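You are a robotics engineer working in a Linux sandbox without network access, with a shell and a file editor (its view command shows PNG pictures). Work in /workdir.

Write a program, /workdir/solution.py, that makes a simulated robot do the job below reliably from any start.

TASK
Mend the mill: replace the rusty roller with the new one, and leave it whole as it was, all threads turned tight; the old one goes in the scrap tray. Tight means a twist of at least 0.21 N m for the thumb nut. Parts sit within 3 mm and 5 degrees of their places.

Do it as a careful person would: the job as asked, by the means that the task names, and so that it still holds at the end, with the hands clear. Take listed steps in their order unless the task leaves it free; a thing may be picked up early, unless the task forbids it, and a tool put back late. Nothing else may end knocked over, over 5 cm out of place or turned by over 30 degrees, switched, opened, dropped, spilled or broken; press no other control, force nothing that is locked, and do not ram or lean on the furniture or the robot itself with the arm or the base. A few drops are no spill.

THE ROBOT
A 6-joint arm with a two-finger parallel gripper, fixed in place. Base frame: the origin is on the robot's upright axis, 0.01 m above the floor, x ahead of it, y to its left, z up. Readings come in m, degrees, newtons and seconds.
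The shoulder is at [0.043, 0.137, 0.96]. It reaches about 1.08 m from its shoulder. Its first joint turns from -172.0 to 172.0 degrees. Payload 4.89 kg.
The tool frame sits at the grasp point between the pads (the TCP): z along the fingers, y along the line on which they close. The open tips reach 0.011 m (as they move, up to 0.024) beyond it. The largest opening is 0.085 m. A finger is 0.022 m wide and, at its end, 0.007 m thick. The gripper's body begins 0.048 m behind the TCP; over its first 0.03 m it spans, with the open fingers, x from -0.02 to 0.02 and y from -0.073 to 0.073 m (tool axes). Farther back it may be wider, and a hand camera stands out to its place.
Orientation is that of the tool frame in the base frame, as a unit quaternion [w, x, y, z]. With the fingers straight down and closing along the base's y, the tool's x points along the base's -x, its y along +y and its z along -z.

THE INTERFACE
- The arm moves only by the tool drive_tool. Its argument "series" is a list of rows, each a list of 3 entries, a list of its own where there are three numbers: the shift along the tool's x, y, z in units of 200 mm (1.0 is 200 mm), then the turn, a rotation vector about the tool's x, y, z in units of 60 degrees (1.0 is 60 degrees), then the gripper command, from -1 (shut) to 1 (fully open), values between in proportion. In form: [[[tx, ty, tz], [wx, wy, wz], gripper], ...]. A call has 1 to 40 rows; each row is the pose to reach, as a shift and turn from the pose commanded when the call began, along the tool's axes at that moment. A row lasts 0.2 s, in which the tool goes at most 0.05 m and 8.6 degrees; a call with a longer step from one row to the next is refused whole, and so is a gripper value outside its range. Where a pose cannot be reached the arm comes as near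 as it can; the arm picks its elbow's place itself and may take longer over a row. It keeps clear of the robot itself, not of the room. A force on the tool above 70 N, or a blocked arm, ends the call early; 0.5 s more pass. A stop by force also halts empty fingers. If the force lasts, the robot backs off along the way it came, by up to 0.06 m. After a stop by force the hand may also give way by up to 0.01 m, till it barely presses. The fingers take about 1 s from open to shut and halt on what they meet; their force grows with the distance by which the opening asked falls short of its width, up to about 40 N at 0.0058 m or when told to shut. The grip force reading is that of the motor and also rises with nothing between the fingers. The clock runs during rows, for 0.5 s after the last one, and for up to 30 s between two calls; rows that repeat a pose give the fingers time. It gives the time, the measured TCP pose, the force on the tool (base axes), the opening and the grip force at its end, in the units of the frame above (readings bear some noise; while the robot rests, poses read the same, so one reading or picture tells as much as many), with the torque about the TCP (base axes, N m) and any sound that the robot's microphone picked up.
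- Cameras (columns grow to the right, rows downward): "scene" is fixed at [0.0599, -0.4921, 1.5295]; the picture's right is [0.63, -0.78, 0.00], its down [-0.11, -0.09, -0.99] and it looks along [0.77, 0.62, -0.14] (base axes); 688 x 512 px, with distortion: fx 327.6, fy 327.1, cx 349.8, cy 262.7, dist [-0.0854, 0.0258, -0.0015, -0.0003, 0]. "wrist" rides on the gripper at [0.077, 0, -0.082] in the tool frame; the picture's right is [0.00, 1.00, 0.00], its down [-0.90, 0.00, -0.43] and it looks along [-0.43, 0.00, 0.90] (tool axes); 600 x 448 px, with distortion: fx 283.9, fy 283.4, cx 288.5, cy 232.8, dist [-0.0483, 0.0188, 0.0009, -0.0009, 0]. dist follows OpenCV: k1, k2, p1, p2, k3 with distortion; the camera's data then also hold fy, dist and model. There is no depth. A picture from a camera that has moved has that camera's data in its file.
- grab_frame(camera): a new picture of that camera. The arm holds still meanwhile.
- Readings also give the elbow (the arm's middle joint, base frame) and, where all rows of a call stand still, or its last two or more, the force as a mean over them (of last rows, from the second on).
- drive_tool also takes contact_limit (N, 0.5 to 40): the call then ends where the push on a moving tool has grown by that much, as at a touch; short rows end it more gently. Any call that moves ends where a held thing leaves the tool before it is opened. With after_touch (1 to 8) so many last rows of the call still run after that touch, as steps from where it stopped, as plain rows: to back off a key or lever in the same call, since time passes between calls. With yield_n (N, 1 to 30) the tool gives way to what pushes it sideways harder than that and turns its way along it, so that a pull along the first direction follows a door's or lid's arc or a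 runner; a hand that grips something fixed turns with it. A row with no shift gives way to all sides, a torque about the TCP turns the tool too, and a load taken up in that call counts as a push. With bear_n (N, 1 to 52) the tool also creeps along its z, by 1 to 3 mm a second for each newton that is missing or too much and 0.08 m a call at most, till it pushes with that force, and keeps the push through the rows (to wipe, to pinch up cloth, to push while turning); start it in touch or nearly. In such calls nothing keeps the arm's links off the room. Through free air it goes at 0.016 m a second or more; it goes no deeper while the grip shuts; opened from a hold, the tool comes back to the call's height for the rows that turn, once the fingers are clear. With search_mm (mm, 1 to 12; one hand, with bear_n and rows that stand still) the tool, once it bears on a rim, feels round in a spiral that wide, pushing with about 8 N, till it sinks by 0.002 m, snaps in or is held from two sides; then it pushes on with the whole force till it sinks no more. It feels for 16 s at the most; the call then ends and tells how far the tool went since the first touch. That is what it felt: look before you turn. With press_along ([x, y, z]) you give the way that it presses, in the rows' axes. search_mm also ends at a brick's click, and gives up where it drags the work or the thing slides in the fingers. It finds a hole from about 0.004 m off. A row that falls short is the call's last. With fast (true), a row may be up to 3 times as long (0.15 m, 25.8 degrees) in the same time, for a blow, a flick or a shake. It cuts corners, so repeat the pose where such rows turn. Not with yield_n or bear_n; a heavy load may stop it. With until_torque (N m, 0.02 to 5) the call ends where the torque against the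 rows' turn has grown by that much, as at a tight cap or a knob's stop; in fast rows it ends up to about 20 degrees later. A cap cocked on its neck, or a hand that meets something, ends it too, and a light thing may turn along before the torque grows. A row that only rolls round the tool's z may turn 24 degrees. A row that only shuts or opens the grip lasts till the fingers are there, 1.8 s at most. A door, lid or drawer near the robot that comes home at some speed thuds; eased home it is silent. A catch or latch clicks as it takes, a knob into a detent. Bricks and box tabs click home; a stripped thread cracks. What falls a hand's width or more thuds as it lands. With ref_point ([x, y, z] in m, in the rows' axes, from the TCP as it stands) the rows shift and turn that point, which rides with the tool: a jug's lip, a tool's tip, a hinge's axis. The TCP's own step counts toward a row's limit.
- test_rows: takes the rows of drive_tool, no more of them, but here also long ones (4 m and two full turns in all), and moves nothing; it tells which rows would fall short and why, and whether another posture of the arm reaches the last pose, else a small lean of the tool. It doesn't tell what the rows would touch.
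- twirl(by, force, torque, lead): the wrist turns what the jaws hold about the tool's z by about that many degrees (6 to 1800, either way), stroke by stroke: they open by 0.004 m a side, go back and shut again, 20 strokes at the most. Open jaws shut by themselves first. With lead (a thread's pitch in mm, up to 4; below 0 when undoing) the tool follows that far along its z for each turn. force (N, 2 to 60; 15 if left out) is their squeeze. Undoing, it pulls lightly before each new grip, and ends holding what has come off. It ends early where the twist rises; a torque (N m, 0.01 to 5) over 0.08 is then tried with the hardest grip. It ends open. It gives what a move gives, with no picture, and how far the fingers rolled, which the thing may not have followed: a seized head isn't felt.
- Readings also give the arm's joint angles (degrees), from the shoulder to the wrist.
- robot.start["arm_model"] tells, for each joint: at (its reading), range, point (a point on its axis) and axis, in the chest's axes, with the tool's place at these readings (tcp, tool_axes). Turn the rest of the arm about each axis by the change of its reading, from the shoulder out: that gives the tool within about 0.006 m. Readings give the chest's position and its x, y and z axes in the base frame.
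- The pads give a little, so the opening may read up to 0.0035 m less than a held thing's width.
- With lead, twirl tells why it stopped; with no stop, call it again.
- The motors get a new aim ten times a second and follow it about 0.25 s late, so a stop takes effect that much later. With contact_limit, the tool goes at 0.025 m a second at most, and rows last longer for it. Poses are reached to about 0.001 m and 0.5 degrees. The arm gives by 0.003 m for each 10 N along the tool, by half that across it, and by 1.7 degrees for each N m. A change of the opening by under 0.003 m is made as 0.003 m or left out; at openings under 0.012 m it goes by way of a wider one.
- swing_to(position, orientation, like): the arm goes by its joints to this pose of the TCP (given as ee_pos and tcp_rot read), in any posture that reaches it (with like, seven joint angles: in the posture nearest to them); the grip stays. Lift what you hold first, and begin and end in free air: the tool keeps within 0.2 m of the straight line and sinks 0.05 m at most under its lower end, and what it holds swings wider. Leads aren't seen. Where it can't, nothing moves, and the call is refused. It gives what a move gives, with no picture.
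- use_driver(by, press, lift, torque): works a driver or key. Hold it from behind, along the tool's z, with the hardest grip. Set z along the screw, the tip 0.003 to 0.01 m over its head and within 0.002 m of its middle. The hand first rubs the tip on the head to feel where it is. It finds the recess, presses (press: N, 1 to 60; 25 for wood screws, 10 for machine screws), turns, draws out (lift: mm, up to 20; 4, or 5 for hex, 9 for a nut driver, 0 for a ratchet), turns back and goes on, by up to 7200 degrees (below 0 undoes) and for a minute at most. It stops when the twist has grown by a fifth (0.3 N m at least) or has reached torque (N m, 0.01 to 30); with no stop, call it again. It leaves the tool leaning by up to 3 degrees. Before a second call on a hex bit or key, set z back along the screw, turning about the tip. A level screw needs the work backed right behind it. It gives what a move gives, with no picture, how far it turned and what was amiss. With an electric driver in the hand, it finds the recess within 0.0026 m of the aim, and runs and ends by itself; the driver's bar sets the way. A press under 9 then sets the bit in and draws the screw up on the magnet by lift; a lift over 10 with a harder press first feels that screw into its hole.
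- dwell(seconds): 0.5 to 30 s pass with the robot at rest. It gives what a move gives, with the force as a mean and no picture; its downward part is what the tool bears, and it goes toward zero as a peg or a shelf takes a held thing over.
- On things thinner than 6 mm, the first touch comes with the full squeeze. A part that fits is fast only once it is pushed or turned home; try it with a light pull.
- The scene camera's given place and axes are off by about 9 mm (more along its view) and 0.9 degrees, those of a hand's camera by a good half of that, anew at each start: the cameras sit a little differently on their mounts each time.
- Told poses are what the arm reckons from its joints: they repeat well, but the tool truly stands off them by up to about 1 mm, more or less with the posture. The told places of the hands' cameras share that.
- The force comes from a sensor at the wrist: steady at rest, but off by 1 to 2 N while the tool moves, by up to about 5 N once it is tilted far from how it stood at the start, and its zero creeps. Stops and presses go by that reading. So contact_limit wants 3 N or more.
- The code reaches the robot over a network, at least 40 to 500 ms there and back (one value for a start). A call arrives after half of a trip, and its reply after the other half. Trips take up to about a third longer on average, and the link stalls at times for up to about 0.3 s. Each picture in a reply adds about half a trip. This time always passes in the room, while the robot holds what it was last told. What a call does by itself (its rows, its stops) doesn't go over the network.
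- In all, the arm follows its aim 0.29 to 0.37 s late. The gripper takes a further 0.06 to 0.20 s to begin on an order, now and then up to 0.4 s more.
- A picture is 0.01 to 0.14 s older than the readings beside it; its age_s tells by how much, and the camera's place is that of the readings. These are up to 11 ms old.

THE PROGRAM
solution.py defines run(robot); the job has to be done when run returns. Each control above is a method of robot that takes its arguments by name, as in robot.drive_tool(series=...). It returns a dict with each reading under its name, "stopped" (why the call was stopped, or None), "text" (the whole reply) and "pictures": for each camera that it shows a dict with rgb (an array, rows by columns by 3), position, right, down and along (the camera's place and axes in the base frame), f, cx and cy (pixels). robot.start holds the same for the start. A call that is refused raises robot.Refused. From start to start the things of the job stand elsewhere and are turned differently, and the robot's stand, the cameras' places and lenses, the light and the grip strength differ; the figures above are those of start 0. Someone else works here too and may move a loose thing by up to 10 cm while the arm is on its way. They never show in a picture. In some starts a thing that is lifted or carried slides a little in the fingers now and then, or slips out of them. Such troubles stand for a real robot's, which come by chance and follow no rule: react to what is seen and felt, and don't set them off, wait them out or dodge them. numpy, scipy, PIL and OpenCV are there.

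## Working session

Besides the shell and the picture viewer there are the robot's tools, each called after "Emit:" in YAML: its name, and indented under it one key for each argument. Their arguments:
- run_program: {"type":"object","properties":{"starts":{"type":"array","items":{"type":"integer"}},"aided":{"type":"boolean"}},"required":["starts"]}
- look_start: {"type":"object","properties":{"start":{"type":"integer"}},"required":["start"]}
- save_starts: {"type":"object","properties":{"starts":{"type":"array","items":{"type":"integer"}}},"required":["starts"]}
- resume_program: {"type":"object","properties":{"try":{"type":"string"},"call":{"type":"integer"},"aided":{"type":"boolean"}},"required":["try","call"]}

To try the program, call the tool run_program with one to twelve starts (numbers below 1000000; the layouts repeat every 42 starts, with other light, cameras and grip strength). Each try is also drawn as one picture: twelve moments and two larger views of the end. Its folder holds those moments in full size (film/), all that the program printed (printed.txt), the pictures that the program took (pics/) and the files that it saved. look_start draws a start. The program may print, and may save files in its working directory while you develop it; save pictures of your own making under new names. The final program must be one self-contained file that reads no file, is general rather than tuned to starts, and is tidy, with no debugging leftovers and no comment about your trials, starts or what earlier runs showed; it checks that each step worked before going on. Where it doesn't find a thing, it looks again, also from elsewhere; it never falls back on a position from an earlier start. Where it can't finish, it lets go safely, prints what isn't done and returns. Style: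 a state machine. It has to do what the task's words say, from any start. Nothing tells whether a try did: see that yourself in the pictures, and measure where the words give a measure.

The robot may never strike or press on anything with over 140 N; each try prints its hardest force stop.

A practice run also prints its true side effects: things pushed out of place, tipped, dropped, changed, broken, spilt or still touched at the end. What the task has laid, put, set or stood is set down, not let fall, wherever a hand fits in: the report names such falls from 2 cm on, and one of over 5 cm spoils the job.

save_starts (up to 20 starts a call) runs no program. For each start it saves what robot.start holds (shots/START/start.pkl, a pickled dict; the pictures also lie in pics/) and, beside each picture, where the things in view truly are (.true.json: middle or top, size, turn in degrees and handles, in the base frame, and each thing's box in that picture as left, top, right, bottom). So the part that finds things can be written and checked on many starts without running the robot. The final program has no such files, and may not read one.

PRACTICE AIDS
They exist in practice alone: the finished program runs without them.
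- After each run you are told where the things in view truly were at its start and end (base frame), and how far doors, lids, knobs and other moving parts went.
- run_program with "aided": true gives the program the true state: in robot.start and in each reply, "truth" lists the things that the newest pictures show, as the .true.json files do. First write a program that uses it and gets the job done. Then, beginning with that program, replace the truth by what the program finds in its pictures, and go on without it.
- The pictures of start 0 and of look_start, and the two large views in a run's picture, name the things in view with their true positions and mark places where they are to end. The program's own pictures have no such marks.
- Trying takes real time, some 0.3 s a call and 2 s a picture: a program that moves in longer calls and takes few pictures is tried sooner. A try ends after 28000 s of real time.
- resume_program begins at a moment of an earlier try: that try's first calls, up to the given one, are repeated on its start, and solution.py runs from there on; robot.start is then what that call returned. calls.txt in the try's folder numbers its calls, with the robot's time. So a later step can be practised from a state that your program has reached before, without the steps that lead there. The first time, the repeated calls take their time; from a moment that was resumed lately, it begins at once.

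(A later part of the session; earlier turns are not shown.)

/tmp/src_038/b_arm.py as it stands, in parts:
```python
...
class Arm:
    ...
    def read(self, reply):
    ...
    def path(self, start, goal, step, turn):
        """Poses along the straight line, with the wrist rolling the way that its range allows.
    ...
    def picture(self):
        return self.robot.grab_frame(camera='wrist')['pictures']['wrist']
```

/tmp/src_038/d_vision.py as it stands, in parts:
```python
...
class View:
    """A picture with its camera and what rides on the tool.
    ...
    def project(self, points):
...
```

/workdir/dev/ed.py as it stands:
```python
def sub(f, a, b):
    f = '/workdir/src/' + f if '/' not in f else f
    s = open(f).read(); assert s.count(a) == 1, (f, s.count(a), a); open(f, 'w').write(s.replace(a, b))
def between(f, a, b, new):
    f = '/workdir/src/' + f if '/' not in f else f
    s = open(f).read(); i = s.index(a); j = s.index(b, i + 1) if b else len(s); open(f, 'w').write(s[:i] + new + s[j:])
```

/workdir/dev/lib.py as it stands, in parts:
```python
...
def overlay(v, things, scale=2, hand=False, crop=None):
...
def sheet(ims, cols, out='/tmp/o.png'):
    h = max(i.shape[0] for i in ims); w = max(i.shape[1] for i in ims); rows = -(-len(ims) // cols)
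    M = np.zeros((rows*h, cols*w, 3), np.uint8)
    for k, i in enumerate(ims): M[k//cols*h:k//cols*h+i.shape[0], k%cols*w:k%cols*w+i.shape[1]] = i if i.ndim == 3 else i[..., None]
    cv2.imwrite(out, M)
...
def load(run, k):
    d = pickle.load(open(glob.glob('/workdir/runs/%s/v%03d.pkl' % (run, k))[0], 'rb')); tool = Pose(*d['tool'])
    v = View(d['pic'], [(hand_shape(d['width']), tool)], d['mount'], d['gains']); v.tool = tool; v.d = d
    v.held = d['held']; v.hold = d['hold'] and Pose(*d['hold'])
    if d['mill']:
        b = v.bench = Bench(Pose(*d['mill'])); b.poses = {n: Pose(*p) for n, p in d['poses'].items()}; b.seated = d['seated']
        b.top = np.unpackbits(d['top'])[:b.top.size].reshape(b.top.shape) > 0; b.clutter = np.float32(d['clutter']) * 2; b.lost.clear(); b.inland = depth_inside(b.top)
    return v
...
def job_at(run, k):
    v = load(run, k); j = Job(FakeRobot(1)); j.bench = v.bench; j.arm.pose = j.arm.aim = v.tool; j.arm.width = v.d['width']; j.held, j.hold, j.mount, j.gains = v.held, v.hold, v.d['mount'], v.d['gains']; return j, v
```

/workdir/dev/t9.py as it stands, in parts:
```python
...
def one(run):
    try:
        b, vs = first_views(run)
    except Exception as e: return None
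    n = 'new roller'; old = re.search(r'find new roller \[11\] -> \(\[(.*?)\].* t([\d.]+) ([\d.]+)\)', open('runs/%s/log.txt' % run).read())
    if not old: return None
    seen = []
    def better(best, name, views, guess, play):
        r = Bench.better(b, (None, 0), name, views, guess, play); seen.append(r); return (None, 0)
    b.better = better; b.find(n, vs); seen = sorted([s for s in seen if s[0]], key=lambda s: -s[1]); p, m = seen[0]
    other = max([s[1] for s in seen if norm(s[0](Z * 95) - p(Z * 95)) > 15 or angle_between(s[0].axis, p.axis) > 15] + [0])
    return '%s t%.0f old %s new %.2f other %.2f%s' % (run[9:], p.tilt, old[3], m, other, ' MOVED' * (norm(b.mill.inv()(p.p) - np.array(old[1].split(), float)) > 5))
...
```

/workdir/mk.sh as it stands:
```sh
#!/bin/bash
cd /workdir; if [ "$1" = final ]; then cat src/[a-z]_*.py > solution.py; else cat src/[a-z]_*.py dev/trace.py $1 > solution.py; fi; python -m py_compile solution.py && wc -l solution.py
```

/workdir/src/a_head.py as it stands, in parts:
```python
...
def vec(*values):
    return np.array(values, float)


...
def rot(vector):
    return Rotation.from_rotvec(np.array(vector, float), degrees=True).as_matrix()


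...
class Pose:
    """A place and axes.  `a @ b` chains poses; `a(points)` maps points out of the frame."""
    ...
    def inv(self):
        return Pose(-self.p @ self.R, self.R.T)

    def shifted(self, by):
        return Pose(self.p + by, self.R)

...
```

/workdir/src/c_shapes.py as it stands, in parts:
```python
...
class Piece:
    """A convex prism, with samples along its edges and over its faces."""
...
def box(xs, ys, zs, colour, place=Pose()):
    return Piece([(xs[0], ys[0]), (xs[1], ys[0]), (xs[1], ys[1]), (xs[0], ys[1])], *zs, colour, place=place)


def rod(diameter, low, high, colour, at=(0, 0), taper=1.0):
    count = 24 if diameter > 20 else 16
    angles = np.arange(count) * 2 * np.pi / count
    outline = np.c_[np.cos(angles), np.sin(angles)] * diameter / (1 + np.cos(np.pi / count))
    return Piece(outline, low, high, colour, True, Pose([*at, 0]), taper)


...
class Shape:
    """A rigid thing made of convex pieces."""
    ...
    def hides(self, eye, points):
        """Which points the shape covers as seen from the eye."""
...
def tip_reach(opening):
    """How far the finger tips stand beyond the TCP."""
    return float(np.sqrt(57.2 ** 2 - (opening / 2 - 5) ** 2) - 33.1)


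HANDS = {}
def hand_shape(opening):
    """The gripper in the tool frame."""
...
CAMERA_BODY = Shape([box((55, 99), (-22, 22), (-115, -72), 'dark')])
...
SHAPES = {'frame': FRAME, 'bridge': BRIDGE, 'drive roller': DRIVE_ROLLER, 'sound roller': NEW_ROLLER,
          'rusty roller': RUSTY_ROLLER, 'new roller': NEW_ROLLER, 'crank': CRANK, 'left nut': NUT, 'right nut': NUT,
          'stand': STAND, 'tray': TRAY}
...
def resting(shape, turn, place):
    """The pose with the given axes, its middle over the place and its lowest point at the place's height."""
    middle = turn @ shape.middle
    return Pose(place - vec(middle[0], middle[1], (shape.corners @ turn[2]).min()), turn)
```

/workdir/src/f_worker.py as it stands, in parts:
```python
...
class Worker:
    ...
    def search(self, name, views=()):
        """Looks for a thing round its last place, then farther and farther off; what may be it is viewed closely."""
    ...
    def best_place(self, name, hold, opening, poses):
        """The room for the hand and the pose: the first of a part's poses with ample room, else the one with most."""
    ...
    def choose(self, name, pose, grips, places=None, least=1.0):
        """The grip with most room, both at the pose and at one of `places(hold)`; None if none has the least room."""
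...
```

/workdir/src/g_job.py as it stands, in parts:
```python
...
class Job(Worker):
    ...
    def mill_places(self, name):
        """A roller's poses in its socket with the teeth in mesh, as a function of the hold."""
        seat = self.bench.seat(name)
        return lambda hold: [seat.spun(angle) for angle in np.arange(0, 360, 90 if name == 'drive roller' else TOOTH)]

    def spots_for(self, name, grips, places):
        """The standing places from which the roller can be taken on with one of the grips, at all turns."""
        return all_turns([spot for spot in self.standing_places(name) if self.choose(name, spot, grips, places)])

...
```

Emit:
run_program:
  starts: [0]
  aided: true

```text
start 0: the program ran to its end; ended at 21 s after 11 calls; force stops 0; side effects: none; picture: runs/043_start0/film.png
truly, at the start (base frame, m): drive roller middle [0.639, 0.59, 0.824], turned -32.0 degrees; roller middle [0.591, 0.592, 0.813], turned -47.0 degrees; roller middle [0.619, 0.414, 0.798], turned 164.0 degrees; bridge plate middle [0.626, 0.578, 0.865], turned -47.0 degrees; bronze bush middle [0.639, 0.59, 0.87], turned -47.0 degrees; bronze bush middle [0.591, 0.592, 0.87], turned -47.0 degrees; bronze bush middle [0.637, 0.542, 0.87], turned -47.0 degrees; mill crank middle [0.617, 0.555, 0.919], turned -122.0 degrees; thumb nut middle [0.566, 0.643, 0.878], turned -47.0 degrees; thumb nut middle [0.686, 0.514, 0.878], turned -47.0 degrees; rusty roller middle [0.637, 0.542, 0.813], turned -47.0 degrees; scrap tray top [0.917, 0.283, 0.734], turned -75.0 degrees
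truly, at the end (base frame, m): drive roller middle [0.639, 0.59, 0.824], turned -32.0 degrees; roller middle [0.591, 0.592, 0.813], turned -47.0 degrees; roller middle [0.619, 0.414, 0.798], turned 164.0 degrees; bridge plate middle [0.626, 0.578, 0.865], turned -47.0 degrees; bronze bush middle [0.591, 0.592, 0.87], turned -47.0 degrees; bronze bush middle [0.637, 0.542, 0.87], turned -47.0 degrees; mill crank middle [0.617, 0.555, 0.919], turned -122.0 degrees; thumb nut middle [0.566, 0.643, 0.878], turned -47.0 degrees; thumb nut middle [0.686, 0.514, 0.878], turned -47.0 degrees; rusty roller middle [0.637, 0.542, 0.813], turned -47.0 degrees; scrap tray top [0.917, 0.283, 0.734], turned -75.0 degrees
```

```bash
cd /workdir && cat > /tmp/h.py <<'E'
exec(open('dev/lib.py').read())
ims=[]
for pic,p,R in pickle.load(open('runs/043_start0/h.pkl','rb')):
    t=Pose(p,R); v=View(pic,[],np.zeros(7))
    v.picture=dict(pic,rgb=np.uint8(255*(pic['rgb']/255.)**0.55))
    t=t.shifted(vec(*[float(x) for x in sys.argv[1:4]])@np.array([pic['right'],pic['down'],pic['along']]))
    ims.append(overlay(v,[(hand_shape(30),t),(CAMERA_BODY,t)],2.5,crop=(t(-Z*80),110)))
sheet(ims,3)
E
python3 /tmp/h.py 0 0 0
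```

```text
Traceback (most recent call last):
  File "/tmp/h.py", line 4, in <module>
    t=Pose(p,R); v=View(pic,[],np.zeros(7))
                   ~~~~^^^^^^^^^^^^^^^^^^^^
  File "<string>", line 513, in __init__
  File "<string>", line 520, in finger_colour
IndexError: list index out of range
```

View /tmp/o.png

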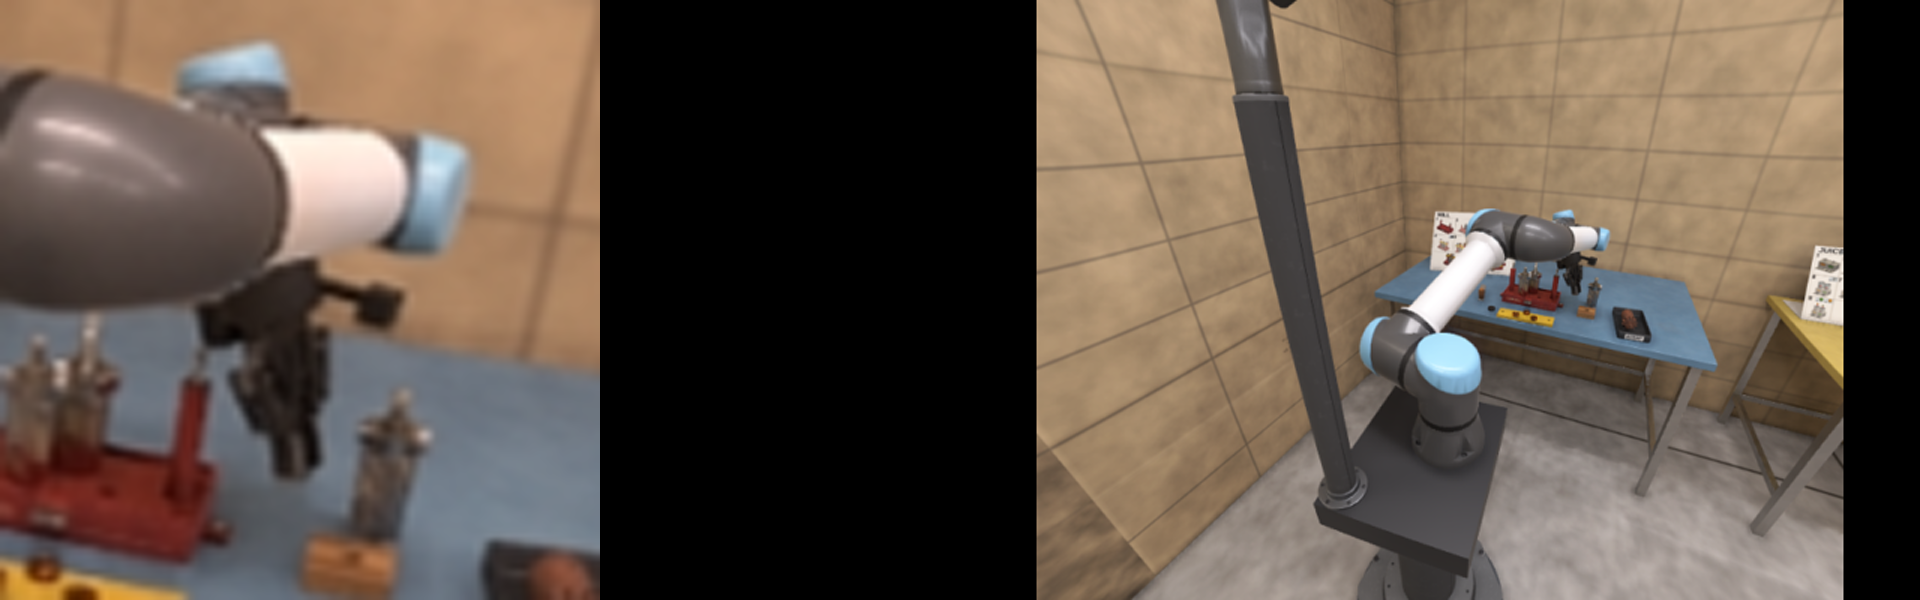

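```bash
cd /workdir && sed -i 's/v=View(pic,\[\],np.zeros(7))/v=View(pic,[(hand_shape(30),t)],np.zeros(7)); v.riders=[]/' /tmp/h.py && python3 /tmp/h.py 0 0 0 && echo ok
```

```text
ok
```

View /tmp/o.png

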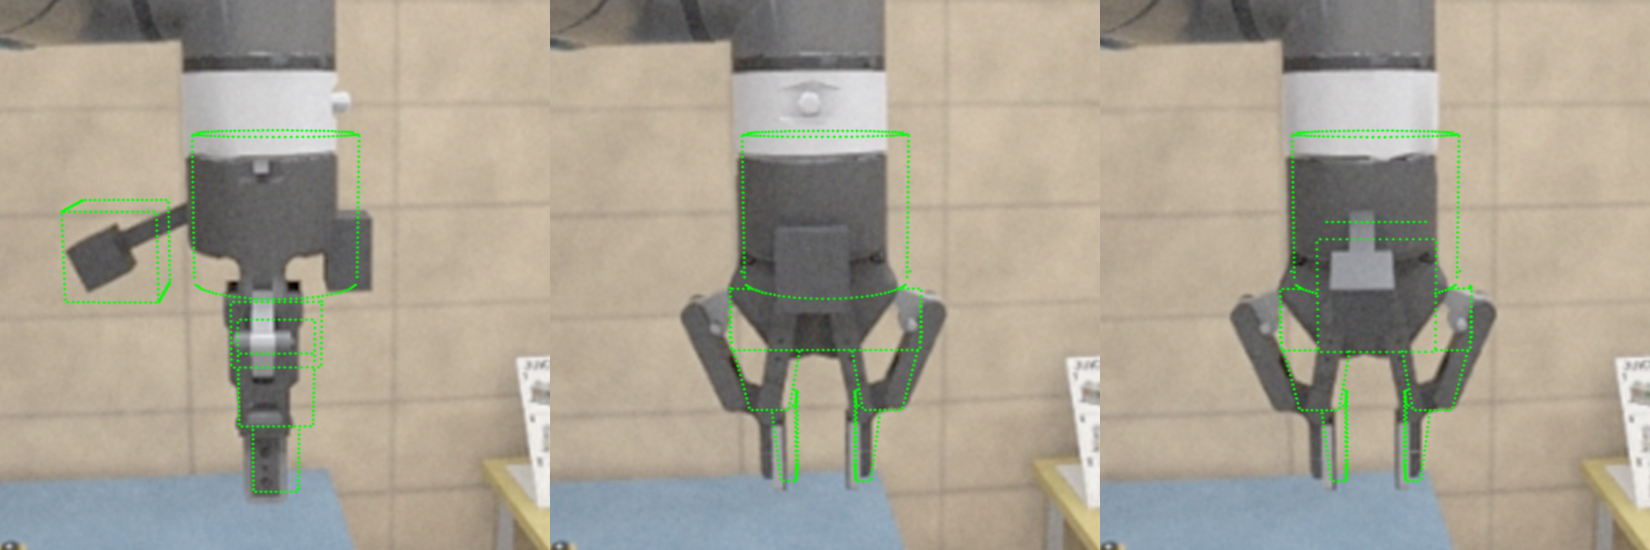

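```bash
cd /workdir && cat > /tmp/e.py <<'E'
exec(open('dev/ed.py').read())
between('c_shapes.py', "        half, tip = opening / 2, tip_reach(opening)", "        HANDS[opening] = Shape(pieces)", '''        half, tip = opening / 2, tip_reach(opening)
        pieces = [box((-18, 18), (-36, 36), (-90, -48), 'dark'), rod(78, -200, -90, 'dark'),
                  box((-55, -30), (-17, 17), (-117, -76), 'dark')]
        y, z, _ = vec(30.6, -83.6, 0) + rot(Z * (39 - 0.54 * opening)) @ X * 31.7
        link = [(10, -50), (28, -90), (y + 5, z - 7), (y + 7, z + 1), (half + 32, tip - 51), (half + 26, tip - 43),
                (half + 3, tip - 40)]
        finger = [(half, tip - 40), (half + 12, tip - 40), (half + 7.5, tip), (half, tip)]
        for side in (0, 180):
            place = Pose(R=rot(Z * side) @ np.array([Y, Z, X]).T)
            pieces += [Piece(finger, -11, 11, 'dark', place=place),
                       Piece(cv2.convexHull(np.float32(link))[:, 0], -16, 16, 'dark', place=place)]
''')
E
python3 /tmp/e.py; python3 /tmp/h.py -6 0 -5 && cp /tmp/o.png /tmp/o1.png && python3 - <<'E'
exec(open('/workdir/dev/lib.py').read())
ims=[]
for r,k in (('038_start225',43),('038_start225',39),('040_start232',91)):
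    v=load(r,k); im=v.picture['rgb'][:,:,::-1].copy()
    g=np.mgrid[0:448:4,0:600:4].reshape(2,-1).T
    pic=v.picture; rays=np.c_[(g[:,1]-pic['cx'])/pic['f'],(g[:,0]-pic['cy'])/pic['f'],np.ones(len(g))]*300
    pts=v.eye(rays); s,p=v.riders[0]; h=s.hides(p.inv()(v.eye.p),p.inv()(pts))
    for x,y in v.project(pts[h]): cv2.circle(im,(int(x),int(y)),0,(0,255,0))
    ims.append(im[200:,25:575])
a=cv2.imread('/tmp/o1.png')[30:520]; cv2.imwrite('/tmp/o.png',cv2.resize(np.vstack([a,np.hstack(ims)]),None,fx=0.8,fy=0.8,interpolation=cv2.INTER_AREA))
print(len(hand_shape(30).cloud))
E
```

```text
1851
```

View /tmp/o.png

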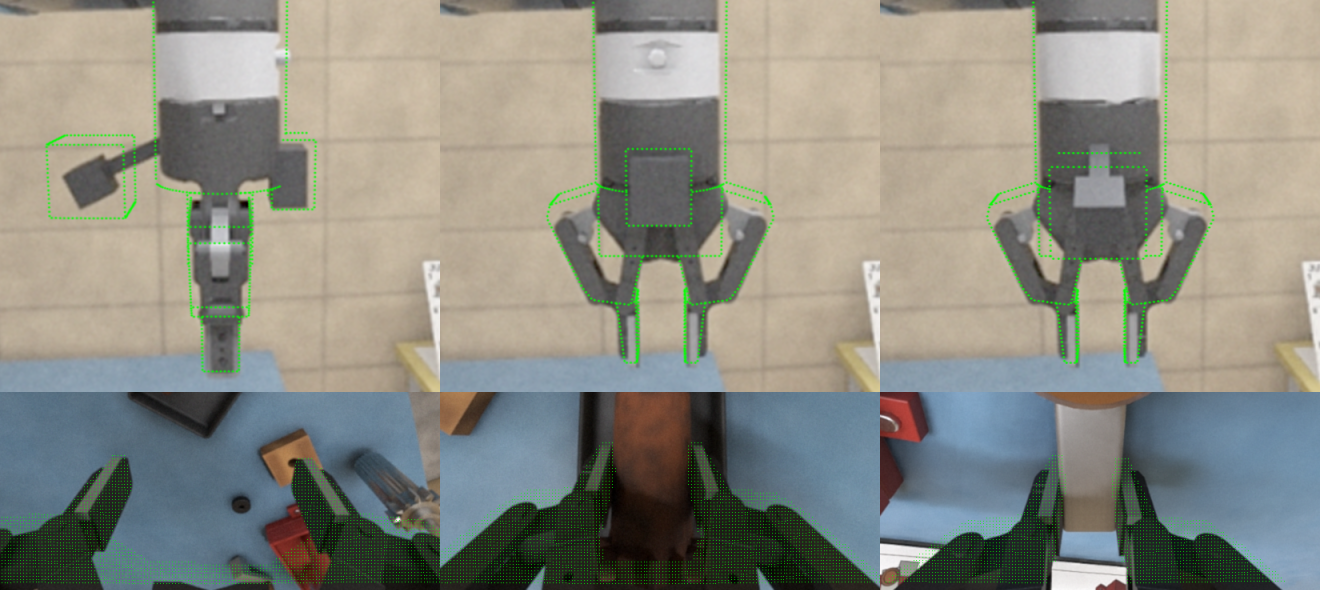

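```bash
cd /workdir && cat > /tmp/e.py <<'E'
exec(open('dev/ed.py').read())
sub('c_shapes.py', """        finger = [(half, tip - 40), (half + 12, tip - 40), (half + 7.5, tip), (half, tip)]
""", """        rib = [(half + 6, tip - 40), (half + 13, tip - 40), (half + 12, tip - 9), (half + 6, tip - 4)]
""")
sub('c_shapes.py', """            pieces += [Piece(finger, -11, 11, 'dark', place=place),
""", """            pieces += [box((half, half + 7.5), (tip - 40, tip), (-11, 11), 'dark', place),
                       Piece(rib, -7, 7, 'dark', place=place),
""")
E
python3 /tmp/e.py; sed 's/2.5,crop=(t(-Z\*80),110)/5,crop=(t(-Z*0),42)/' /tmp/h.py > /tmp/h2.py; python3 /tmp/h2.py -5.7 1 -10; grep -n -A10 "def finger_colour" src/d_vision.py
```

```text
37:    def finger_colour(self):
38-        hand, tool = self.riders[0]
39-        pixels = self.project(tool(hand.skin[hand.skin[:, 2] > -55, :3]))
40-        colours = sample(self.image, pixels[((pixels > 0) & (pixels < self.size - 1)).all(1)])
41-        return colours[colours.sum(1) <= np.percentile(colours.sum(1), 60)].mean(0) + 0.1
42-
43-    def sort_colours(self, gains):
44-        balanced = self.image * np.float32(gains / gains.mean() / 255)
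45-        hue, sat, value = cv2.split(cv2.cvtColor(balanced, cv2.COLOR_RGB2HSV))
46-        hue = wrap(hue - 120) + 120
47-        bright = np.percentile(value[:int(self.size[1] * 0.65)], 60)
```

View /tmp/o.png

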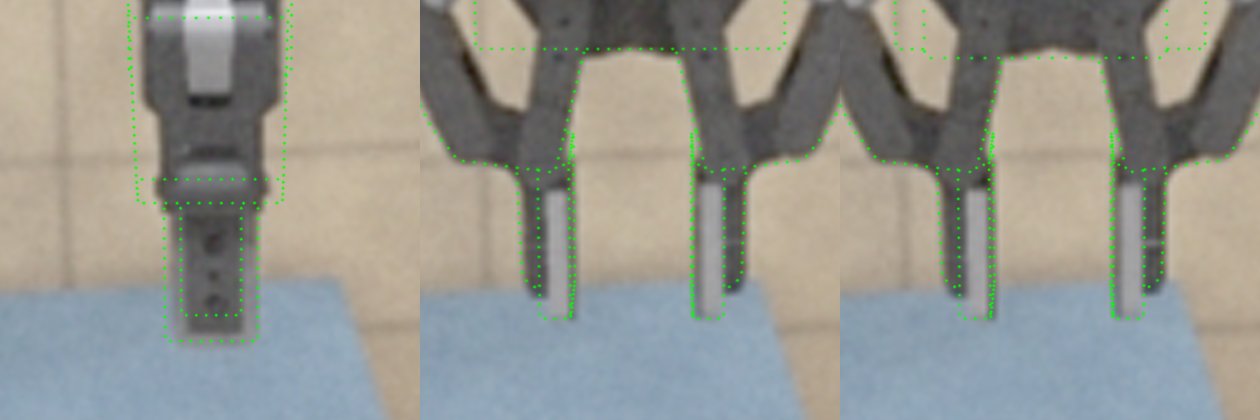

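```bash
cd /workdir && sed -n '/^def hand_shape/,/return HANDS/p' src/c_shapes.py && cat > dev/t10.py <<'E'
# room of the nominal grips in every layout that has a traced run
exec(open('/workdir/dev/lib.py').read())
import re, multiprocessing as mp
runs={}
for d in sorted(glob.glob('/workdir/runs/0[234]*_start*')):
    s=int(d.split('start')[1])
    if os.path.exists(d+'/log.txt'):
        m=re.search(r' p(\d+) +== clear the tray',open(d+'/log.txt').read())
        if m and os.path.exists(d+'/v%03d.pkl'%int(m[1])) and 'DROP' not in open(d+'/log.txt').read()[:m.start()]: runs[s%42]=(os.path.basename(d),int(m[1]))
def f(a):
    l,(run,k)=a
    try:
        j,v=job_at(run,k); b=j.bench
        if j.held: b.poses[j.held]=resting(SHAPES[j.held],(v.tool@j.hold).R,vec(*(v.tool@j.hold)(SHAPES[j.held].middle)[:2],b.floor)); j.held=None
        def r(n,p,gs,pl=None):
            g=j.choose(n,p,gs,pl); return g and round(float(j.best_place(n,g.pose.inv(),g.opening,[p])[0]))
        N='new roller'; R='rusty roller'; p=b.poses[N]
        out=[r(R,b.poses[R],journal_grips), len(j.spots_for(R,body_grips,j.tray_places))//18]
        del b.poses[R]
        out+=[round(p.tilt), r(N,p,journal_grips,j.mill_places(N)) if p.tilt<20 else ('body',r(N,p,body_grips))]
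        return '%d:%s'%(l,out)
    except Exception as e: return '%d:%r'%(l,e)
print(len(runs), set(range(42))-set(runs))
with mp.Pool(4) as P: print(' '.join(P.map(f,sorted(runs.items()))).replace(', ',','))
E
timeout 550 python3 dev/t10.py
```

```text
def hand_shape(opening):
    """The gripper in the tool frame."""
    opening = round(opening)
    if opening not in HANDS:
        half, tip = opening / 2, tip_reach(opening)
        pieces = [box((-18, 18), (-36, 36), (-90, -48), 'dark'), rod(78, -200, -90, 'dark'),
                  box((-55, -30), (-17, 17), (-117, -76), 'dark')]
        y, z, _ = vec(30.6, -83.6, 0) + rot(Z * (39 - 0.54 * opening)) @ X * 31.7
        link = [(10, -50), (28, -90), (y + 5, z - 7), (y + 7, z + 1), (half + 32, tip - 51), (half + 26, tip - 43),
                (half + 3, tip - 40)]
        rib = [(half + 6, tip - 40), (half + 13, tip - 40), (half + 12, tip - 9), (half + 6, tip - 4)]
        for side in (0, 180):
            place = Pose(R=rot(Z * side) @ np.array([Y, Z, X]).T)
            pieces += [box((half, half + 7.5), (tip - 40, tip), (-11, 11), 'dark', place),
                       Piece(rib, -7, 7, 'dark', place=place),
                       Piece(cv2.convexHull(np.float32(link))[:, 0], -16, 16, 'dark', place=place)]
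        HANDS[opening] = Shape(pieces)
    return HANDS[opening]
33 {32, 33, 34, 35, 37, 38, 39, 40, 31}
0:[12,2,0,12] 1:[12,2,0,12] 2:[12,2,0,12] 3:[12,2,0,12] 4:[12,2,0,12] 5:[12,2,0,12] 6:[12,2,0,12] 7:[12,2,0,12] 8:[12,2,0,12] 9:[12,2,0,12] 10:[12,0,63,('body',12)] 11:[12,2,0,12] 12:[12,2,0,12] 13:[12,2,0,12] 14:[12,1,0,12] 15:[12,2,0,12] 16:[12,2,0,12] 17:[12,2,0,12] 18:[12,2,85,('body',2)] 19:[12,2,0,12] 20:[12,2,0,12] 21:[12,2,0,12] 22:[12,2,55,('body',12)] 23:[12,2,0,12] 24:[12,2,85,('body',4)] 25:[12,2,0,12] 26:[12,2,83,('body',12)] 27:[12,2,0,12] 28:[12,2,0,12] 29:[12,2,0,12] 30:[12,2,0,12] 36:[12,2,0,12] 41:[12,2,85,('body',12)]
```

```bash
cd /workdir && W=150 ./lg '041_start316' '==|DROP|TRUE|twirl|merit|!!|touch' | awk '/== undo the right/{f=1} /== take off the br/{f=0} f' | head -30
```

```text
146 p31 == undo the right nut
161 p31 twirl (-1,) 3 @[88. 0. 44.3] y42.7 t0.4 F[0.1 0.6 0.] w30.0 stopped: it has come off its thread and is still held
163 p32 sight right nut False shift [0.3 0.1 0.9] turn [0. 0.2 0.] merit 0.42 w30.0
163 p32 DROP right nut [87.8 0.1 30.3] y149.1 t0.4
165 p32 !! Slipped('dropped')
166 p32 TRUE right nut (array([87.8, -0.3, 20.2]), 0)
174 p34 merit right nut 2 [88.1 0.3 25.7] y146.0 t0.0 0.93
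174 p34 == undo the right nut
179 p36 merit right nut 2 [88. 0.9 25.2] y145.8 t0.0 0.79
190 p39 merit right nut 2 [87.9 0.6 24.4] y145.4 t0.0 0.90
194 p40 merit right nut 1 [85.9 -0.8 24.] y143.9 t0.0 0.75
203 p40 twirl (-1,) 1 @[87.4 -0.3 42.9] y-108.2 t0.1 F[-0.1 0.6 0.4] w44.8 stopped: it turns too hard, or the strokes slip, at about 0.70 N m
204 p40 !! Trouble('the right nut does not come off')
206 p40 == undo the right nut
213 p42 merit right nut 2 [87.8 0.7 23.6] y141.1 t0.0 0.92
217 p43 merit right nut 1 [87.1 -0.6 23.1] y141.7 t0.0 0.89
229 p43 twirl (-1,) 1 @[87.7 -0.1 42.2] y-108.0 t0.3 F[-0.1 0.4 0.2] w44.8 stopped: it turns too hard, or the strokes slip, at about 0.69 N m
230 p43 !! Trouble('the right nut does not come off')
232 p43 == undo the right nut
239 p45 merit right nut 2 [87.7 0.4 22.5] y139.9 t0.0 1.05
243 p46 merit right nut 1 [87.4 -0.3 21.8] y140.0 t0.0 0.97
247 p46 twirl (-1,) 1 @[87.8 -0.5 40.7] y-108.1 t0.1 F[-0.2 0.7 0.3] w44.8 stopped: it turns too hard, or the strokes slip, at about 0.69 N m
248 p46 !! Trouble('the right nut does not come off')
250 p46 == undo the right nut
257 p48 merit right nut 2 [87.8 0.2 21.] y139.8 t0.0 1.16
261 p49 merit right nut 1 [88.1 0.2 20.4] y140.0 t0.0 0.99
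273 p49 twirl (-1,) 1 @[87.8 -0.2 45.6] y43.7 t0.3 F[-0.2 0.6 -0.5] w30.0 stopped: it has come off its thread and is still held
275 p50 sight right nut False shift [-0.2 0.2 0.5] turn [0. 0.2 -0.] merit 0.45 w30.0
281 p52 sight right nut True shift [0. 0. 0.] turn [0. 0. 0.] merit 0.62 w30.0
288 p52 touch [120.3 -130. -109.7] y43.7 t0.3 short 8.6 F [-0.1 0.5 1.3]
```

```bash
cd /workdir
./mk.sh; awk 'length > 120' src/*.py
```

```text
2167 solution.py
```

Emit:
run_program:
  starts: [241,242,243,244,245,247,248,249,250,251,262,270]

```text
start 241: the program ran to its end; ended at 1635 s after 624 calls; force stops 0; side effects: none; picture: runs/044_start241/film.png
truly, at the start (base frame, m): drive roller middle [0.16, 0.71, 0.835], turned 11.0 degrees; roller middle [0.124, 0.678, 0.824], turned -4.0 degrees; roller middle [0.41, 0.586, 0.809], turned -109.0 degrees; bridge plate middle [0.159, 0.693, 0.876], turned -4.0 degrees; bronze bush middle [0.124, 0.678, 0.881], turned -4.0 degrees; bronze bush middle [0.192, 0.674, 0.881], turned -4.0 degrees; mill crank middle [0.168, 0.67, 0.93], turned -79.0 degrees; thumb nut middle [0.071, 0.698, 0.889], turned -4.0 degrees; thumb nut middle [0.247, 0.687, 0.889], turned -4.0 degrees; rusty roller middle [0.192, 0.674, 0.824], turned -4.0 degrees; scrap tray top [0.529, 0.628, 0.745], turned -11.0 degrees
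truly, at the end (base frame, m): drive roller middle [0.16, 0.71, 0.835], turned 11.0 degrees; roller middle [0.124, 0.678, 0.824], turned -4.0 degrees; roller middle [0.192, 0.674, 0.824], turned -2.0 degrees; bridge plate middle [0.159, 0.693, 0.876], turned -4.0 degrees; bronze bush middle [0.16, 0.71, 0.881], turned -4.0 degrees; bronze bush middle [0.124, 0.678, 0.882], turned -4.0 degrees; bronze bush middle [0.192, 0.674, 0.882], turned -4.0 degrees; mill crank middle [0.168, 0.67, 0.93], turned -79.0 degrees; thumb nut middle [0.071, 0.698, 0.889], turned 72.0 degrees; thumb nut middle [0.247, 0.687, 0.889], turned -169.0 degrees; rusty roller middle [0.511, 0.632, 0.77], turned -13.0 degrees; scrap tray top [0.529, 0.628, 0.745], turned -11.0 degrees

start 242: the program ran to its end; ended at 1694 s after 614 calls; force stops 0; side effects: none; picture: runs/044_start242/film.png
truly, at the start (base frame, m): drive roller middle [0.178, 0.742, 0.841], turned 14.0 degrees; roller middle [0.144, 0.708, 0.83], turned -1.0 degrees; roller middle [0.315, 0.609, 0.815], turned -50.0 degrees; bridge plate middle [0.178, 0.725, 0.882], turned -1.0 degrees; bronze bush middle [0.144, 0.708, 0.887], turned -1.0 degrees; bronze bush middle [0.212, 0.708, 0.887], turned -1.0 degrees; mill crank middle [0.189, 0.702, 0.936], turned -76.0 degrees; thumb nut middle [0.09, 0.726, 0.895], turned -1.0 degrees; thumb nut middle [0.266, 0.724, 0.895], turned -1.0 degrees; rusty roller middle [0.212, 0.708, 0.83], turned -1.0 degrees; scrap tray top [0.562, 0.762, 0.751], turned -22.0 degrees
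truly, at the end (base frame, m): drive roller middle [0.178, 0.742, 0.841], turned 14.0 degrees; roller middle [0.144, 0.708, 0.83], turned -1.0 degrees; roller middle [0.212, 0.708, 0.83], turned 58.0 degrees; bridge plate middle [0.178, 0.725, 0.882], turned -1.0 degrees; bronze bush middle [0.178, 0.742, 0.887], turned -1.0 degrees; bronze bush middle [0.144, 0.709, 0.887], turned -1.0 degrees; bronze bush middle [0.212, 0.708, 0.887], turned -1.0 degrees; mill crank middle [0.188, 0.702, 0.936], turned -76.0 degrees; thumb nut middle [0.09, 0.726, 0.895], turned 66.0 degrees; thumb nut middle [0.266, 0.724, 0.895], turned 106.0 degrees; rusty roller middle [0.563, 0.764, 0.776], turned 157.0 degrees; scrap tray top [0.562, 0.762, 0.751], turned -22.0 degrees

start 243: the program ran to its end; ended at 1701 s after 600 calls; force stops 0; side effects: none; picture: runs/044_start243/film.png
truly, at the start (base frame, m): drive roller middle [0.724, 0.422, 0.84], turned -32.0 degrees; roller middle [0.676, 0.424, 0.829], turned -47.0 degrees; roller middle [0.875, 0.363, 0.814], turned -35.0 degrees; bridge plate middle [0.712, 0.411, 0.881], turned -47.0 degrees; bronze bush middle [0.676, 0.424, 0.886], turned -47.0 degrees; bronze bush middle [0.723, 0.374, 0.886], turned -47.0 degrees; mill crank middle [0.703, 0.388, 0.935], turned -122.0 degrees; thumb nut middle [0.652, 0.475, 0.894], turned -47.0 degrees; thumb nut middle [0.772, 0.346, 0.894], turned -47.0 degrees; rusty roller middle [0.723, 0.374, 0.829], turned -47.0 degrees; scrap tray top [1.034, 0.169, 0.75], turned -35.0 degrees
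truly, at the end (base frame, m): drive roller middle [0.724, 0.422, 0.84], turned -32.0 degrees; roller middle [0.676, 0.424, 0.829], turned -47.0 degrees; roller middle [0.722, 0.374, 0.829], turned 13.0 degrees; bridge plate middle [0.712, 0.411, 0.881], turned -47.0 degrees; bronze bush middle [0.676, 0.424, 0.886], turned -47.0 degrees; bronze bush middle [0.722, 0.374, 0.886], turned -47.0 degrees; mill crank middle [0.702, 0.388, 0.935], turned -122.0 degrees; thumb nut middle [0.652, 0.475, 0.894], turned 86.0 degrees; thumb nut middle [0.772, 0.346, 0.894], turned 36.0 degrees; rusty roller middle [1.035, 0.17, 0.774], turned 161.0 degrees; scrap tray top [1.034, 0.169, 0.75], turned -35.0 degrees

start 244: the program ran to its end; ended at 1716 s after 623 calls; force stops 0; side effects: none; picture: runs/044_start244/film.png
truly, at the start (base frame, m): drive roller middle [0.557, 0.509, 0.83], turned -30.0 degrees; roller middle [0.509, 0.509, 0.819], turned -45.0 degrees; roller middle [0.673, 0.483, 0.804], turned 141.0 degrees; bridge plate middle [0.545, 0.497, 0.871], turned -45.0 degrees; bronze bush middle [0.557, 0.509, 0.876], turned -45.0 degrees; bronze bush middle [0.509, 0.509, 0.876], turned -45.0 degrees; bronze bush middle [0.557, 0.461, 0.876], turned -45.0 degrees; mill crank middle [0.537, 0.473, 0.925], turned -120.0 degrees; thumb nut middle [0.483, 0.559, 0.884], turned -45.0 degrees; thumb nut middle [0.607, 0.434, 0.884], turned -45.0 degrees; rusty roller middle [0.557, 0.461, 0.819], turned -45.0 degrees; scrap tray top [0.794, 0.19, 0.74], turned -14.0 degrees
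truly, at the end (base frame, m): drive roller middle [0.557, 0.508, 0.83], turned -31.0 degrees; roller middle [0.509, 0.509, 0.819], turned -45.0 degrees; roller middle [0.557, 0.461, 0.819], turned -164.0 degrees; bridge plate middle [0.545, 0.497, 0.871], turned -45.0 degrees; bronze bush middle [0.509, 0.509, 0.876], turned -45.0 degrees; bronze bush middle [0.557, 0.461, 0.877], turned -45.0 degrees; mill crank middle [0.535, 0.474, 0.925], turned -121.0 degrees; thumb nut middle [0.483, 0.559, 0.884], turned 123.0 degrees; thumb nut middle [0.607, 0.434, 0.884], turned 166.0 degrees; rusty roller middle [0.803, 0.192, 0.765], turned 172.0 degrees; scrap tray top [0.794, 0.19, 0.74], turned -14.0 degrees

start 245: the program ran to its end; ended at 1879 s after 614 calls; force stops 0; side effects: none; picture: runs/044_start245/film.png
truly, at the start (base frame, m): drive roller middle [0.555, 0.663, 0.842], turned -23.0 degrees; roller middle [0.507, 0.657, 0.832], turned -38.0 degrees; roller middle [0.376, 0.598, 0.817], turned 138.0 degrees; bridge plate middle [0.545, 0.649, 0.884], turned -38.0 degrees; bronze bush middle [0.555, 0.663, 0.889], turned -38.0 degrees; bronze bush middle [0.507, 0.657, 0.889], turned -38.0 degrees; bronze bush middle [0.561, 0.615, 0.889], turned -38.0 degrees; mill crank middle [0.539, 0.625, 0.938], turned -113.0 degrees; thumb nut middle [0.475, 0.704, 0.897], turned -38.0 degrees; thumb nut middle [0.614, 0.595, 0.897], turned -38.0 degrees; rusty roller middle [0.561, 0.615, 0.832], turned -38.0 degrees; scrap tray top [0.79, 0.408, 0.753], turned 141.0 degrees
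truly, at the end (base frame, m): drive roller middle [0.555, 0.663, 0.842], turned -23.0 degrees; roller middle [0.507, 0.657, 0.832], turned -38.0 degrees; roller middle [0.56, 0.615, 0.832], turned -128.0 degrees; bridge plate middle [0.544, 0.649, 0.884], turned -38.0 degrees; bronze bush middle [0.555, 0.663, 0.889], turned -38.0 degrees; bronze bush middle [0.507, 0.657, 0.889], turned -38.0 degrees; bronze bush middle [0.56, 0.615, 0.889], turned -38.0 degrees; mill crank middle [0.539, 0.625, 0.938], turned -113.0 degrees; thumb nut middle [0.475, 0.704, 0.897], turned 176.0 degrees; thumb nut middle [0.614, 0.595, 0.897], turned 36.0 degrees; rusty roller middle [0.791, 0.41, 0.778], turned 150.0 degrees; scrap tray top [0.79, 0.408, 0.753], turned 141.0 degrees

start 247: the program ran to its end; ended at 1074 s after 388 calls; force stops 1, the hardest at 112 N; side effects: none; picture: runs/044_start247/film.png
truly, at the start (base frame, m): drive roller middle [0.207, 0.734, 0.834], turned 9.0 degrees; roller middle [0.17, 0.704, 0.823], turned -6.0 degrees; roller middle [0.431, 0.744, 0.808], turned -2.0 degrees; bridge plate middle [0.206, 0.717, 0.876], turned -6.0 degrees; bronze bush middle [0.17, 0.704, 0.881], turned -6.0 degrees; bronze bush middle [0.237, 0.696, 0.881], turned -6.0 degrees; mill crank middle [0.214, 0.694, 0.929], turned -81.0 degrees; thumb nut middle [0.118, 0.727, 0.889], turned -6.0 degrees; thumb nut middle [0.293, 0.707, 0.889], turned -6.0 degrees; rusty roller middle [0.237, 0.696, 0.823], turned -6.0 degrees; scrap tray top [0.616, 0.691, 0.745], turned 0.0 degrees
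truly, at the end (base frame, m): drive roller middle [0.208, 0.734, 0.834], turned 10.0 degrees; roller middle [0.17, 0.704, 0.823], turned -12.0 degrees; roller middle [0.448, 0.83, 0.766], turned -43.0 degrees; bridge plate middle [-0.065, 0.817, 0.747], turned 83.0 degrees; bronze bush middle [-0.082, 0.819, 0.752], turned 83.0 degrees; bronze bush middle [-0.052, 0.782, 0.752], turned 83.0 degrees; bronze bush middle [-0.044, 0.849, 0.752], turned 83.0 degrees; rusty roller middle [0.468, 0.761, 0.766], turned -63.0 degrees; scrap tray top [0.616, 0.691, 0.745], turned 0.0 degrees; scrap tray middle [0.616, 0.691, 0.756], turned 0.0 degrees
Trouble in "scrap the rusty roller": the rusty roller did not come to rest where it should
Trouble in "scrap the rusty roller": a move was stopped in row 3: the force on the tool passed its limit at 112 N (the readings are from after the stop); the commanded pose is now the measured one
Trouble in "scrap the rusty roller": there is no place to look from
Trouble in "scrap the rusty roller": there is no free place for the rusty roller
Trouble in "scrap the rusty roller": there is no free place for the rusty roller
Trouble in "scrap the rusty roller": there is no free place for the rusty roller
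Trouble in "scrap the rusty roller": there is no free place for the rusty roller
Trouble in "scrap the rusty roller": there is no free place for the rusty roller
While letting go: there is no free place for the rusty roller
While letting go: a move was stopped in row 4: the arm was blocked (forearm on something outside); the commanded pose is now the measured one
While letting go: there is no free way for the arm
Not done: scrap the rusty roller; gather the parts; fit the new roller; put on the bridge; tighten the left nut; tighten the right nut; seat the bushes; put on the crank; check the tray; withdraw

start 248: the program ran to its end; ended at 1624 s after 603 calls; force stops 0; side effects: none; picture: runs/044_start248/film.png
truly, at the start (base frame, m): drive roller middle [0.587, 0.531, 0.841], turned -30.0 degrees; roller middle [0.539, 0.532, 0.83], turned -45.0 degrees; roller middle [0.58, 0.359, 0.815], turned 135.0 degrees; bridge plate middle [0.575, 0.52, 0.882], turned -45.0 degrees; bronze bush middle [0.587, 0.531, 0.887], turned -45.0 degrees; bronze bush middle [0.539, 0.532, 0.887], turned -45.0 degrees; mill crank middle [0.566, 0.496, 0.936], turned -120.0 degrees; thumb nut middle [0.513, 0.582, 0.895], turned -45.0 degrees; thumb nut middle [0.637, 0.457, 0.895], turned -45.0 degrees; rusty roller middle [0.587, 0.483, 0.83], turned -45.0 degrees; scrap tray top [0.797, 0.224, 0.751], turned -44.0 degrees
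truly, at the end (base frame, m): drive roller middle [0.587, 0.532, 0.841], turned -30.0 degrees; roller middle [0.539, 0.532, 0.83], turned -45.0 degrees; roller middle [0.586, 0.483, 0.83], turned -166.0 degrees; bridge plate middle [0.575, 0.52, 0.882], turned -46.0 degrees; bronze bush middle [0.587, 0.531, 0.887], turned -46.0 degrees; bronze bush middle [0.539, 0.532, 0.887], turned -46.0 degrees; bronze bush middle [0.587, 0.483, 0.887], turned -46.0 degrees; mill crank middle [0.566, 0.496, 0.936], turned -120.0 degrees; thumb nut middle [0.513, 0.582, 0.895], turned 120.0 degrees; thumb nut middle [0.637, 0.457, 0.895], turned 27.0 degrees; rusty roller middle [0.801, 0.226, 0.776], turned 141.0 degrees; scrap tray top [0.797, 0.224, 0.751], turned -44.0 degrees
Trouble in "take off the crank": the crank did not come to rest where it should

start 249: the program ran to its end; ended at 2268 s after 781 calls; force stops 0; side effects: none; picture: runs/044_start249/film.png
truly, at the start (base frame, m): roller middle [0.044, 0.779, 0.816], turned -3.0 degrees; roller middle [0.107, 0.648, 0.801], turned 79.0 degrees; bridge plate middle [0.079, 0.794, 0.868], turned -3.0 degrees; bronze bush middle [0.08, 0.811, 0.873], turned -3.0 degrees; bronze bush middle [0.044, 0.779, 0.873], turned -3.0 degrees; bronze bush middle [0.112, 0.776, 0.873], turned -3.0 degrees; mill crank middle [0.088, 0.771, 0.922], turned -78.0 degrees; thumb nut middle [-0.009, 0.799, 0.881], turned -3.0 degrees; thumb nut middle [0.167, 0.79, 0.881], turned -3.0 degrees; rusty roller middle [0.112, 0.776, 0.816], turned -3.0 degrees
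truly, at the end (base frame, m): drive roller middle [0.08, 0.811, 0.827], turned 12.0 degrees; roller middle [0.044, 0.779, 0.816], turned -3.0 degrees; roller middle [0.112, 0.776, 0.816], turned 176.0 degrees; bridge plate middle [0.079, 0.794, 0.868], turned -3.0 degrees; bronze bush middle [0.08, 0.811, 0.873], turned -3.0 degrees; bronze bush middle [0.044, 0.779, 0.873], turned -3.0 degrees; bronze bush middle [0.112, 0.775, 0.873], turned -3.0 degrees; mill crank middle [0.087, 0.924, 0.763], turned -168.0 degrees; thumb nut middle [-0.009, 0.799, 0.881], turned 175.0 degrees; thumb nut middle [0.262, 0.855, 0.74], turned -95.0 degrees; rusty roller middle [0.468, 0.773, 0.761], turned -175.0 degrees; scrap tray top [0.48, 0.77, 0.737], turned 2.0 degrees
Trouble in "undo the left nut": it slipped out of the fingers
Trouble in "tighten the right nut": the fingers did not shut on the right nut
Trouble in "tighten the right nut": the hand has no room at the right nut
Trouble in "tighten the right nut": the hand has no room at the right nut
Trouble in "tighten the right nut": the hand has no room at the right nut
Trouble in "tighten the right nut": the hand has no room at the right nut
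Trouble in "tighten the right nut": the hand has no room at the right nut
Trouble in "tighten the right nut": the fingers did not shut on the right nut
Trouble in "tighten the right nut": the hand has no room at the right nut
Not done: tighten the right nut; seat the bushes; put on the crank; check the tray; withdraw

start 250: the program ran to its end; ended at 1993 s after 718 calls; force stops 0; side effects: none; picture: runs/044_start250/film.png
truly, at the start (base frame, m): drive roller middle [0.076, 0.72, 0.833], turned 15.0 degrees; roller middle [0.042, 0.686, 0.823], turned 0.0 degrees; roller middle [0.342, 0.776, 0.765], turned 167.0 degrees; bridge plate middle [0.076, 0.703, 0.875], turned 0.0 degrees; bronze bush middle [0.076, 0.72, 0.88], turned 0.0 degrees; bronze bush middle [0.042, 0.686, 0.88], turned 0.0 degrees; bronze bush middle [0.11, 0.685, 0.88], turned 0.0 degrees; mill crank middle [0.087, 0.68, 0.928], turned -75.0 degrees; thumb nut middle [-0.012, 0.703, 0.888], turned 0.0 degrees; thumb nut middle [0.164, 0.702, 0.888], turned 0.0 degrees; rusty roller middle [0.11, 0.685, 0.823], turned 0.0 degrees; scrap tray top [0.431, 0.652, 0.744], turned -6.0 degrees
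truly, at the end (base frame, m): drive roller middle [0.076, 0.72, 0.833], turned 15.0 degrees; roller middle [0.042, 0.686, 0.823], turned 0.0 degrees; roller middle [0.11, 0.685, 0.823], turned -174.0 degrees; bridge plate middle [0.076, 0.703, 0.875], turned 0.0 degrees; bronze bush middle [0.076, 0.72, 0.88], turned 0.0 degrees; bronze bush middle [0.042, 0.685, 0.88], turned 0.0 degrees; bronze bush middle [0.11, 0.686, 0.88], turned 0.0 degrees; mill crank middle [0.087, 0.68, 0.928], turned -75.0 degrees; thumb nut middle [-0.012, 0.703, 0.888], turned 156.0 degrees; thumb nut middle [0.164, 0.702, 0.888], turned -172.0 degrees; rusty roller middle [0.424, 0.657, 0.768], turned 177.0 degrees; scrap tray top [0.431, 0.652, 0.744], turned -6.0 degrees

start 251: the program ran to its end; ended at 1741 s after 689 calls; force stops 0; side effects: none; picture: runs/044_start251/film.png
truly, at the start (base frame, m): drive roller middle [0.126, 0.724, 0.841], turned 16.0 degrees; roller middle [0.092, 0.69, 0.83], turned 1.0 degrees; roller middle [0.262, 0.586, 0.772], turned -29.0 degrees; bridge plate middle [0.126, 0.707, 0.882], turned 1.0 degrees; bronze bush middle [0.092, 0.69, 0.887], turned 1.0 degrees; mill crank middle [0.137, 0.685, 0.936], turned -74.0 degrees; thumb nut middle [0.038, 0.706, 0.895], turned 1.0 degrees; thumb nut middle [0.214, 0.708, 0.895], turned 1.0 degrees; rusty roller middle [0.16, 0.691, 0.83], turned 1.0 degrees; scrap tray top [0.495, 0.703, 0.751], turned -26.0 degrees
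truly, at the end (base frame, m): drive roller middle [0.126, 0.724, 0.841], turned 15.0 degrees; roller middle [0.092, 0.69, 0.83], turned 1.0 degrees; roller middle [0.161, 0.691, 0.83], turned -144.0 degrees; bridge plate middle [0.126, 0.707, 0.882], turned 1.0 degrees; bronze bush middle [0.092, 0.69, 0.887], turned 1.0 degrees; bronze bush middle [0.16, 0.691, 0.887], turned 1.0 degrees; mill crank middle [0.136, 0.685, 0.936], turned -75.0 degrees; thumb nut middle [0.038, 0.706, 0.895], turned 65.0 degrees; thumb nut middle [0.214, 0.708, 0.895], turned -167.0 degrees; rusty roller middle [0.494, 0.707, 0.776], turned 155.0 degrees; scrap tray top [0.495, 0.703, 0.751], turned -26.0 degrees

start 262: the program ran to its end; ended at 1812 s after 645 calls; force stops 0; side effects: none; picture: runs/044_start262/film.png
truly, at the start (base frame, m): drive roller middle [0.537, 0.556, 0.827], turned -26.0 degrees; roller middle [0.489, 0.553, 0.816], turned -41.0 degrees; roller middle [0.806, 0.313, 0.775], turned 75.0 degrees; bridge plate middle [0.526, 0.543, 0.869], turned -41.0 degrees; bronze bush middle [0.537, 0.556, 0.874], turned -41.0 degrees; bronze bush middle [0.489, 0.553, 0.874], turned -41.0 degrees; bronze bush middle [0.54, 0.508, 0.874], turned -41.0 degrees; mill crank middle [0.519, 0.519, 0.922], turned -116.0 degrees; thumb nut middle [0.459, 0.601, 0.882], turned -41.0 degrees; thumb nut middle [0.592, 0.485, 0.882], turned -41.0 degrees; rusty roller middle [0.54, 0.508, 0.816], turned -41.0 degrees; scrap tray top [0.864, 0.259, 0.738], turned -43.0 degrees
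truly, at the end (base frame, m): drive roller middle [0.537, 0.556, 0.827], turned -26.0 degrees; roller middle [0.489, 0.553, 0.816], turned -41.0 degrees; roller middle [0.54, 0.508, 0.816], turned -162.0 degrees; bridge plate middle [0.526, 0.543, 0.869], turned -41.0 degrees; bronze bush middle [0.489, 0.553, 0.874], turned -41.0 degrees; bronze bush middle [0.54, 0.508, 0.874], turned -41.0 degrees; mill crank middle [0.519, 0.519, 0.922], turned -116.0 degrees; thumb nut middle [0.459, 0.601, 0.882], turned 127.0 degrees; thumb nut middle [0.592, 0.485, 0.882], turned 171.0 degrees; rusty roller middle [0.868, 0.253, 0.762], turned 133.0 degrees; scrap tray top [0.863, 0.259, 0.738], turned -43.0 degrees

start 270: the program ran to its end; ended at 2400 s after 962 calls; force stops 0; side effects: none; picture: runs/044_start270/film.png
truly, at the start (base frame, m): drive roller middle [0.17, 0.729, 0.835], turned 15.0 degrees; roller middle [0.136, 0.695, 0.824], turned 0.0 degrees; roller middle [0.318, 0.648, 0.765], turned 131.0 degrees; bridge plate middle [0.17, 0.712, 0.876], turned 0.0 degrees; mill crank middle [0.18, 0.69, 0.93], turned -75.0 degrees; thumb nut middle [0.082, 0.712, 0.889], turned 0.0 degrees; thumb nut middle [0.258, 0.712, 0.889], turned 0.0 degrees; rusty roller middle [0.204, 0.695, 0.824], turned 0.0 degrees; scrap tray top [0.557, 0.648, 0.745], turned -3.0 degrees
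truly, at the end (base frame, m): drive roller middle [0.17, 0.729, 0.835], turned 15.0 degrees; roller middle [0.136, 0.695, 0.824], turned 0.0 degrees; roller middle [0.203, 0.695, 0.824], turned 30.0 degrees; bridge plate middle [0.17, 0.712, 0.876], turned 0.0 degrees; bronze bush middle [0.17, 0.729, 0.881], turned 0.0 degrees; bronze bush middle [0.136, 0.695, 0.881], turned 0.0 degrees; bronze bush middle [0.204, 0.695, 0.881], turned 0.0 degrees; mill crank middle [0.18, 0.69, 0.93], turned -75.0 degrees; thumb nut middle [0.082, 0.712, 0.889], turned 69.0 degrees; thumb nut middle [0.258, 0.712, 0.889], turned -171.0 degrees; rusty roller middle [0.557, 0.649, 0.769], turned 178.0 degrees; scrap tray top [0.557, 0.648, 0.745], turned -3.0 degrees
Trouble in "fit the new roller": it slipped out of the fingers
```

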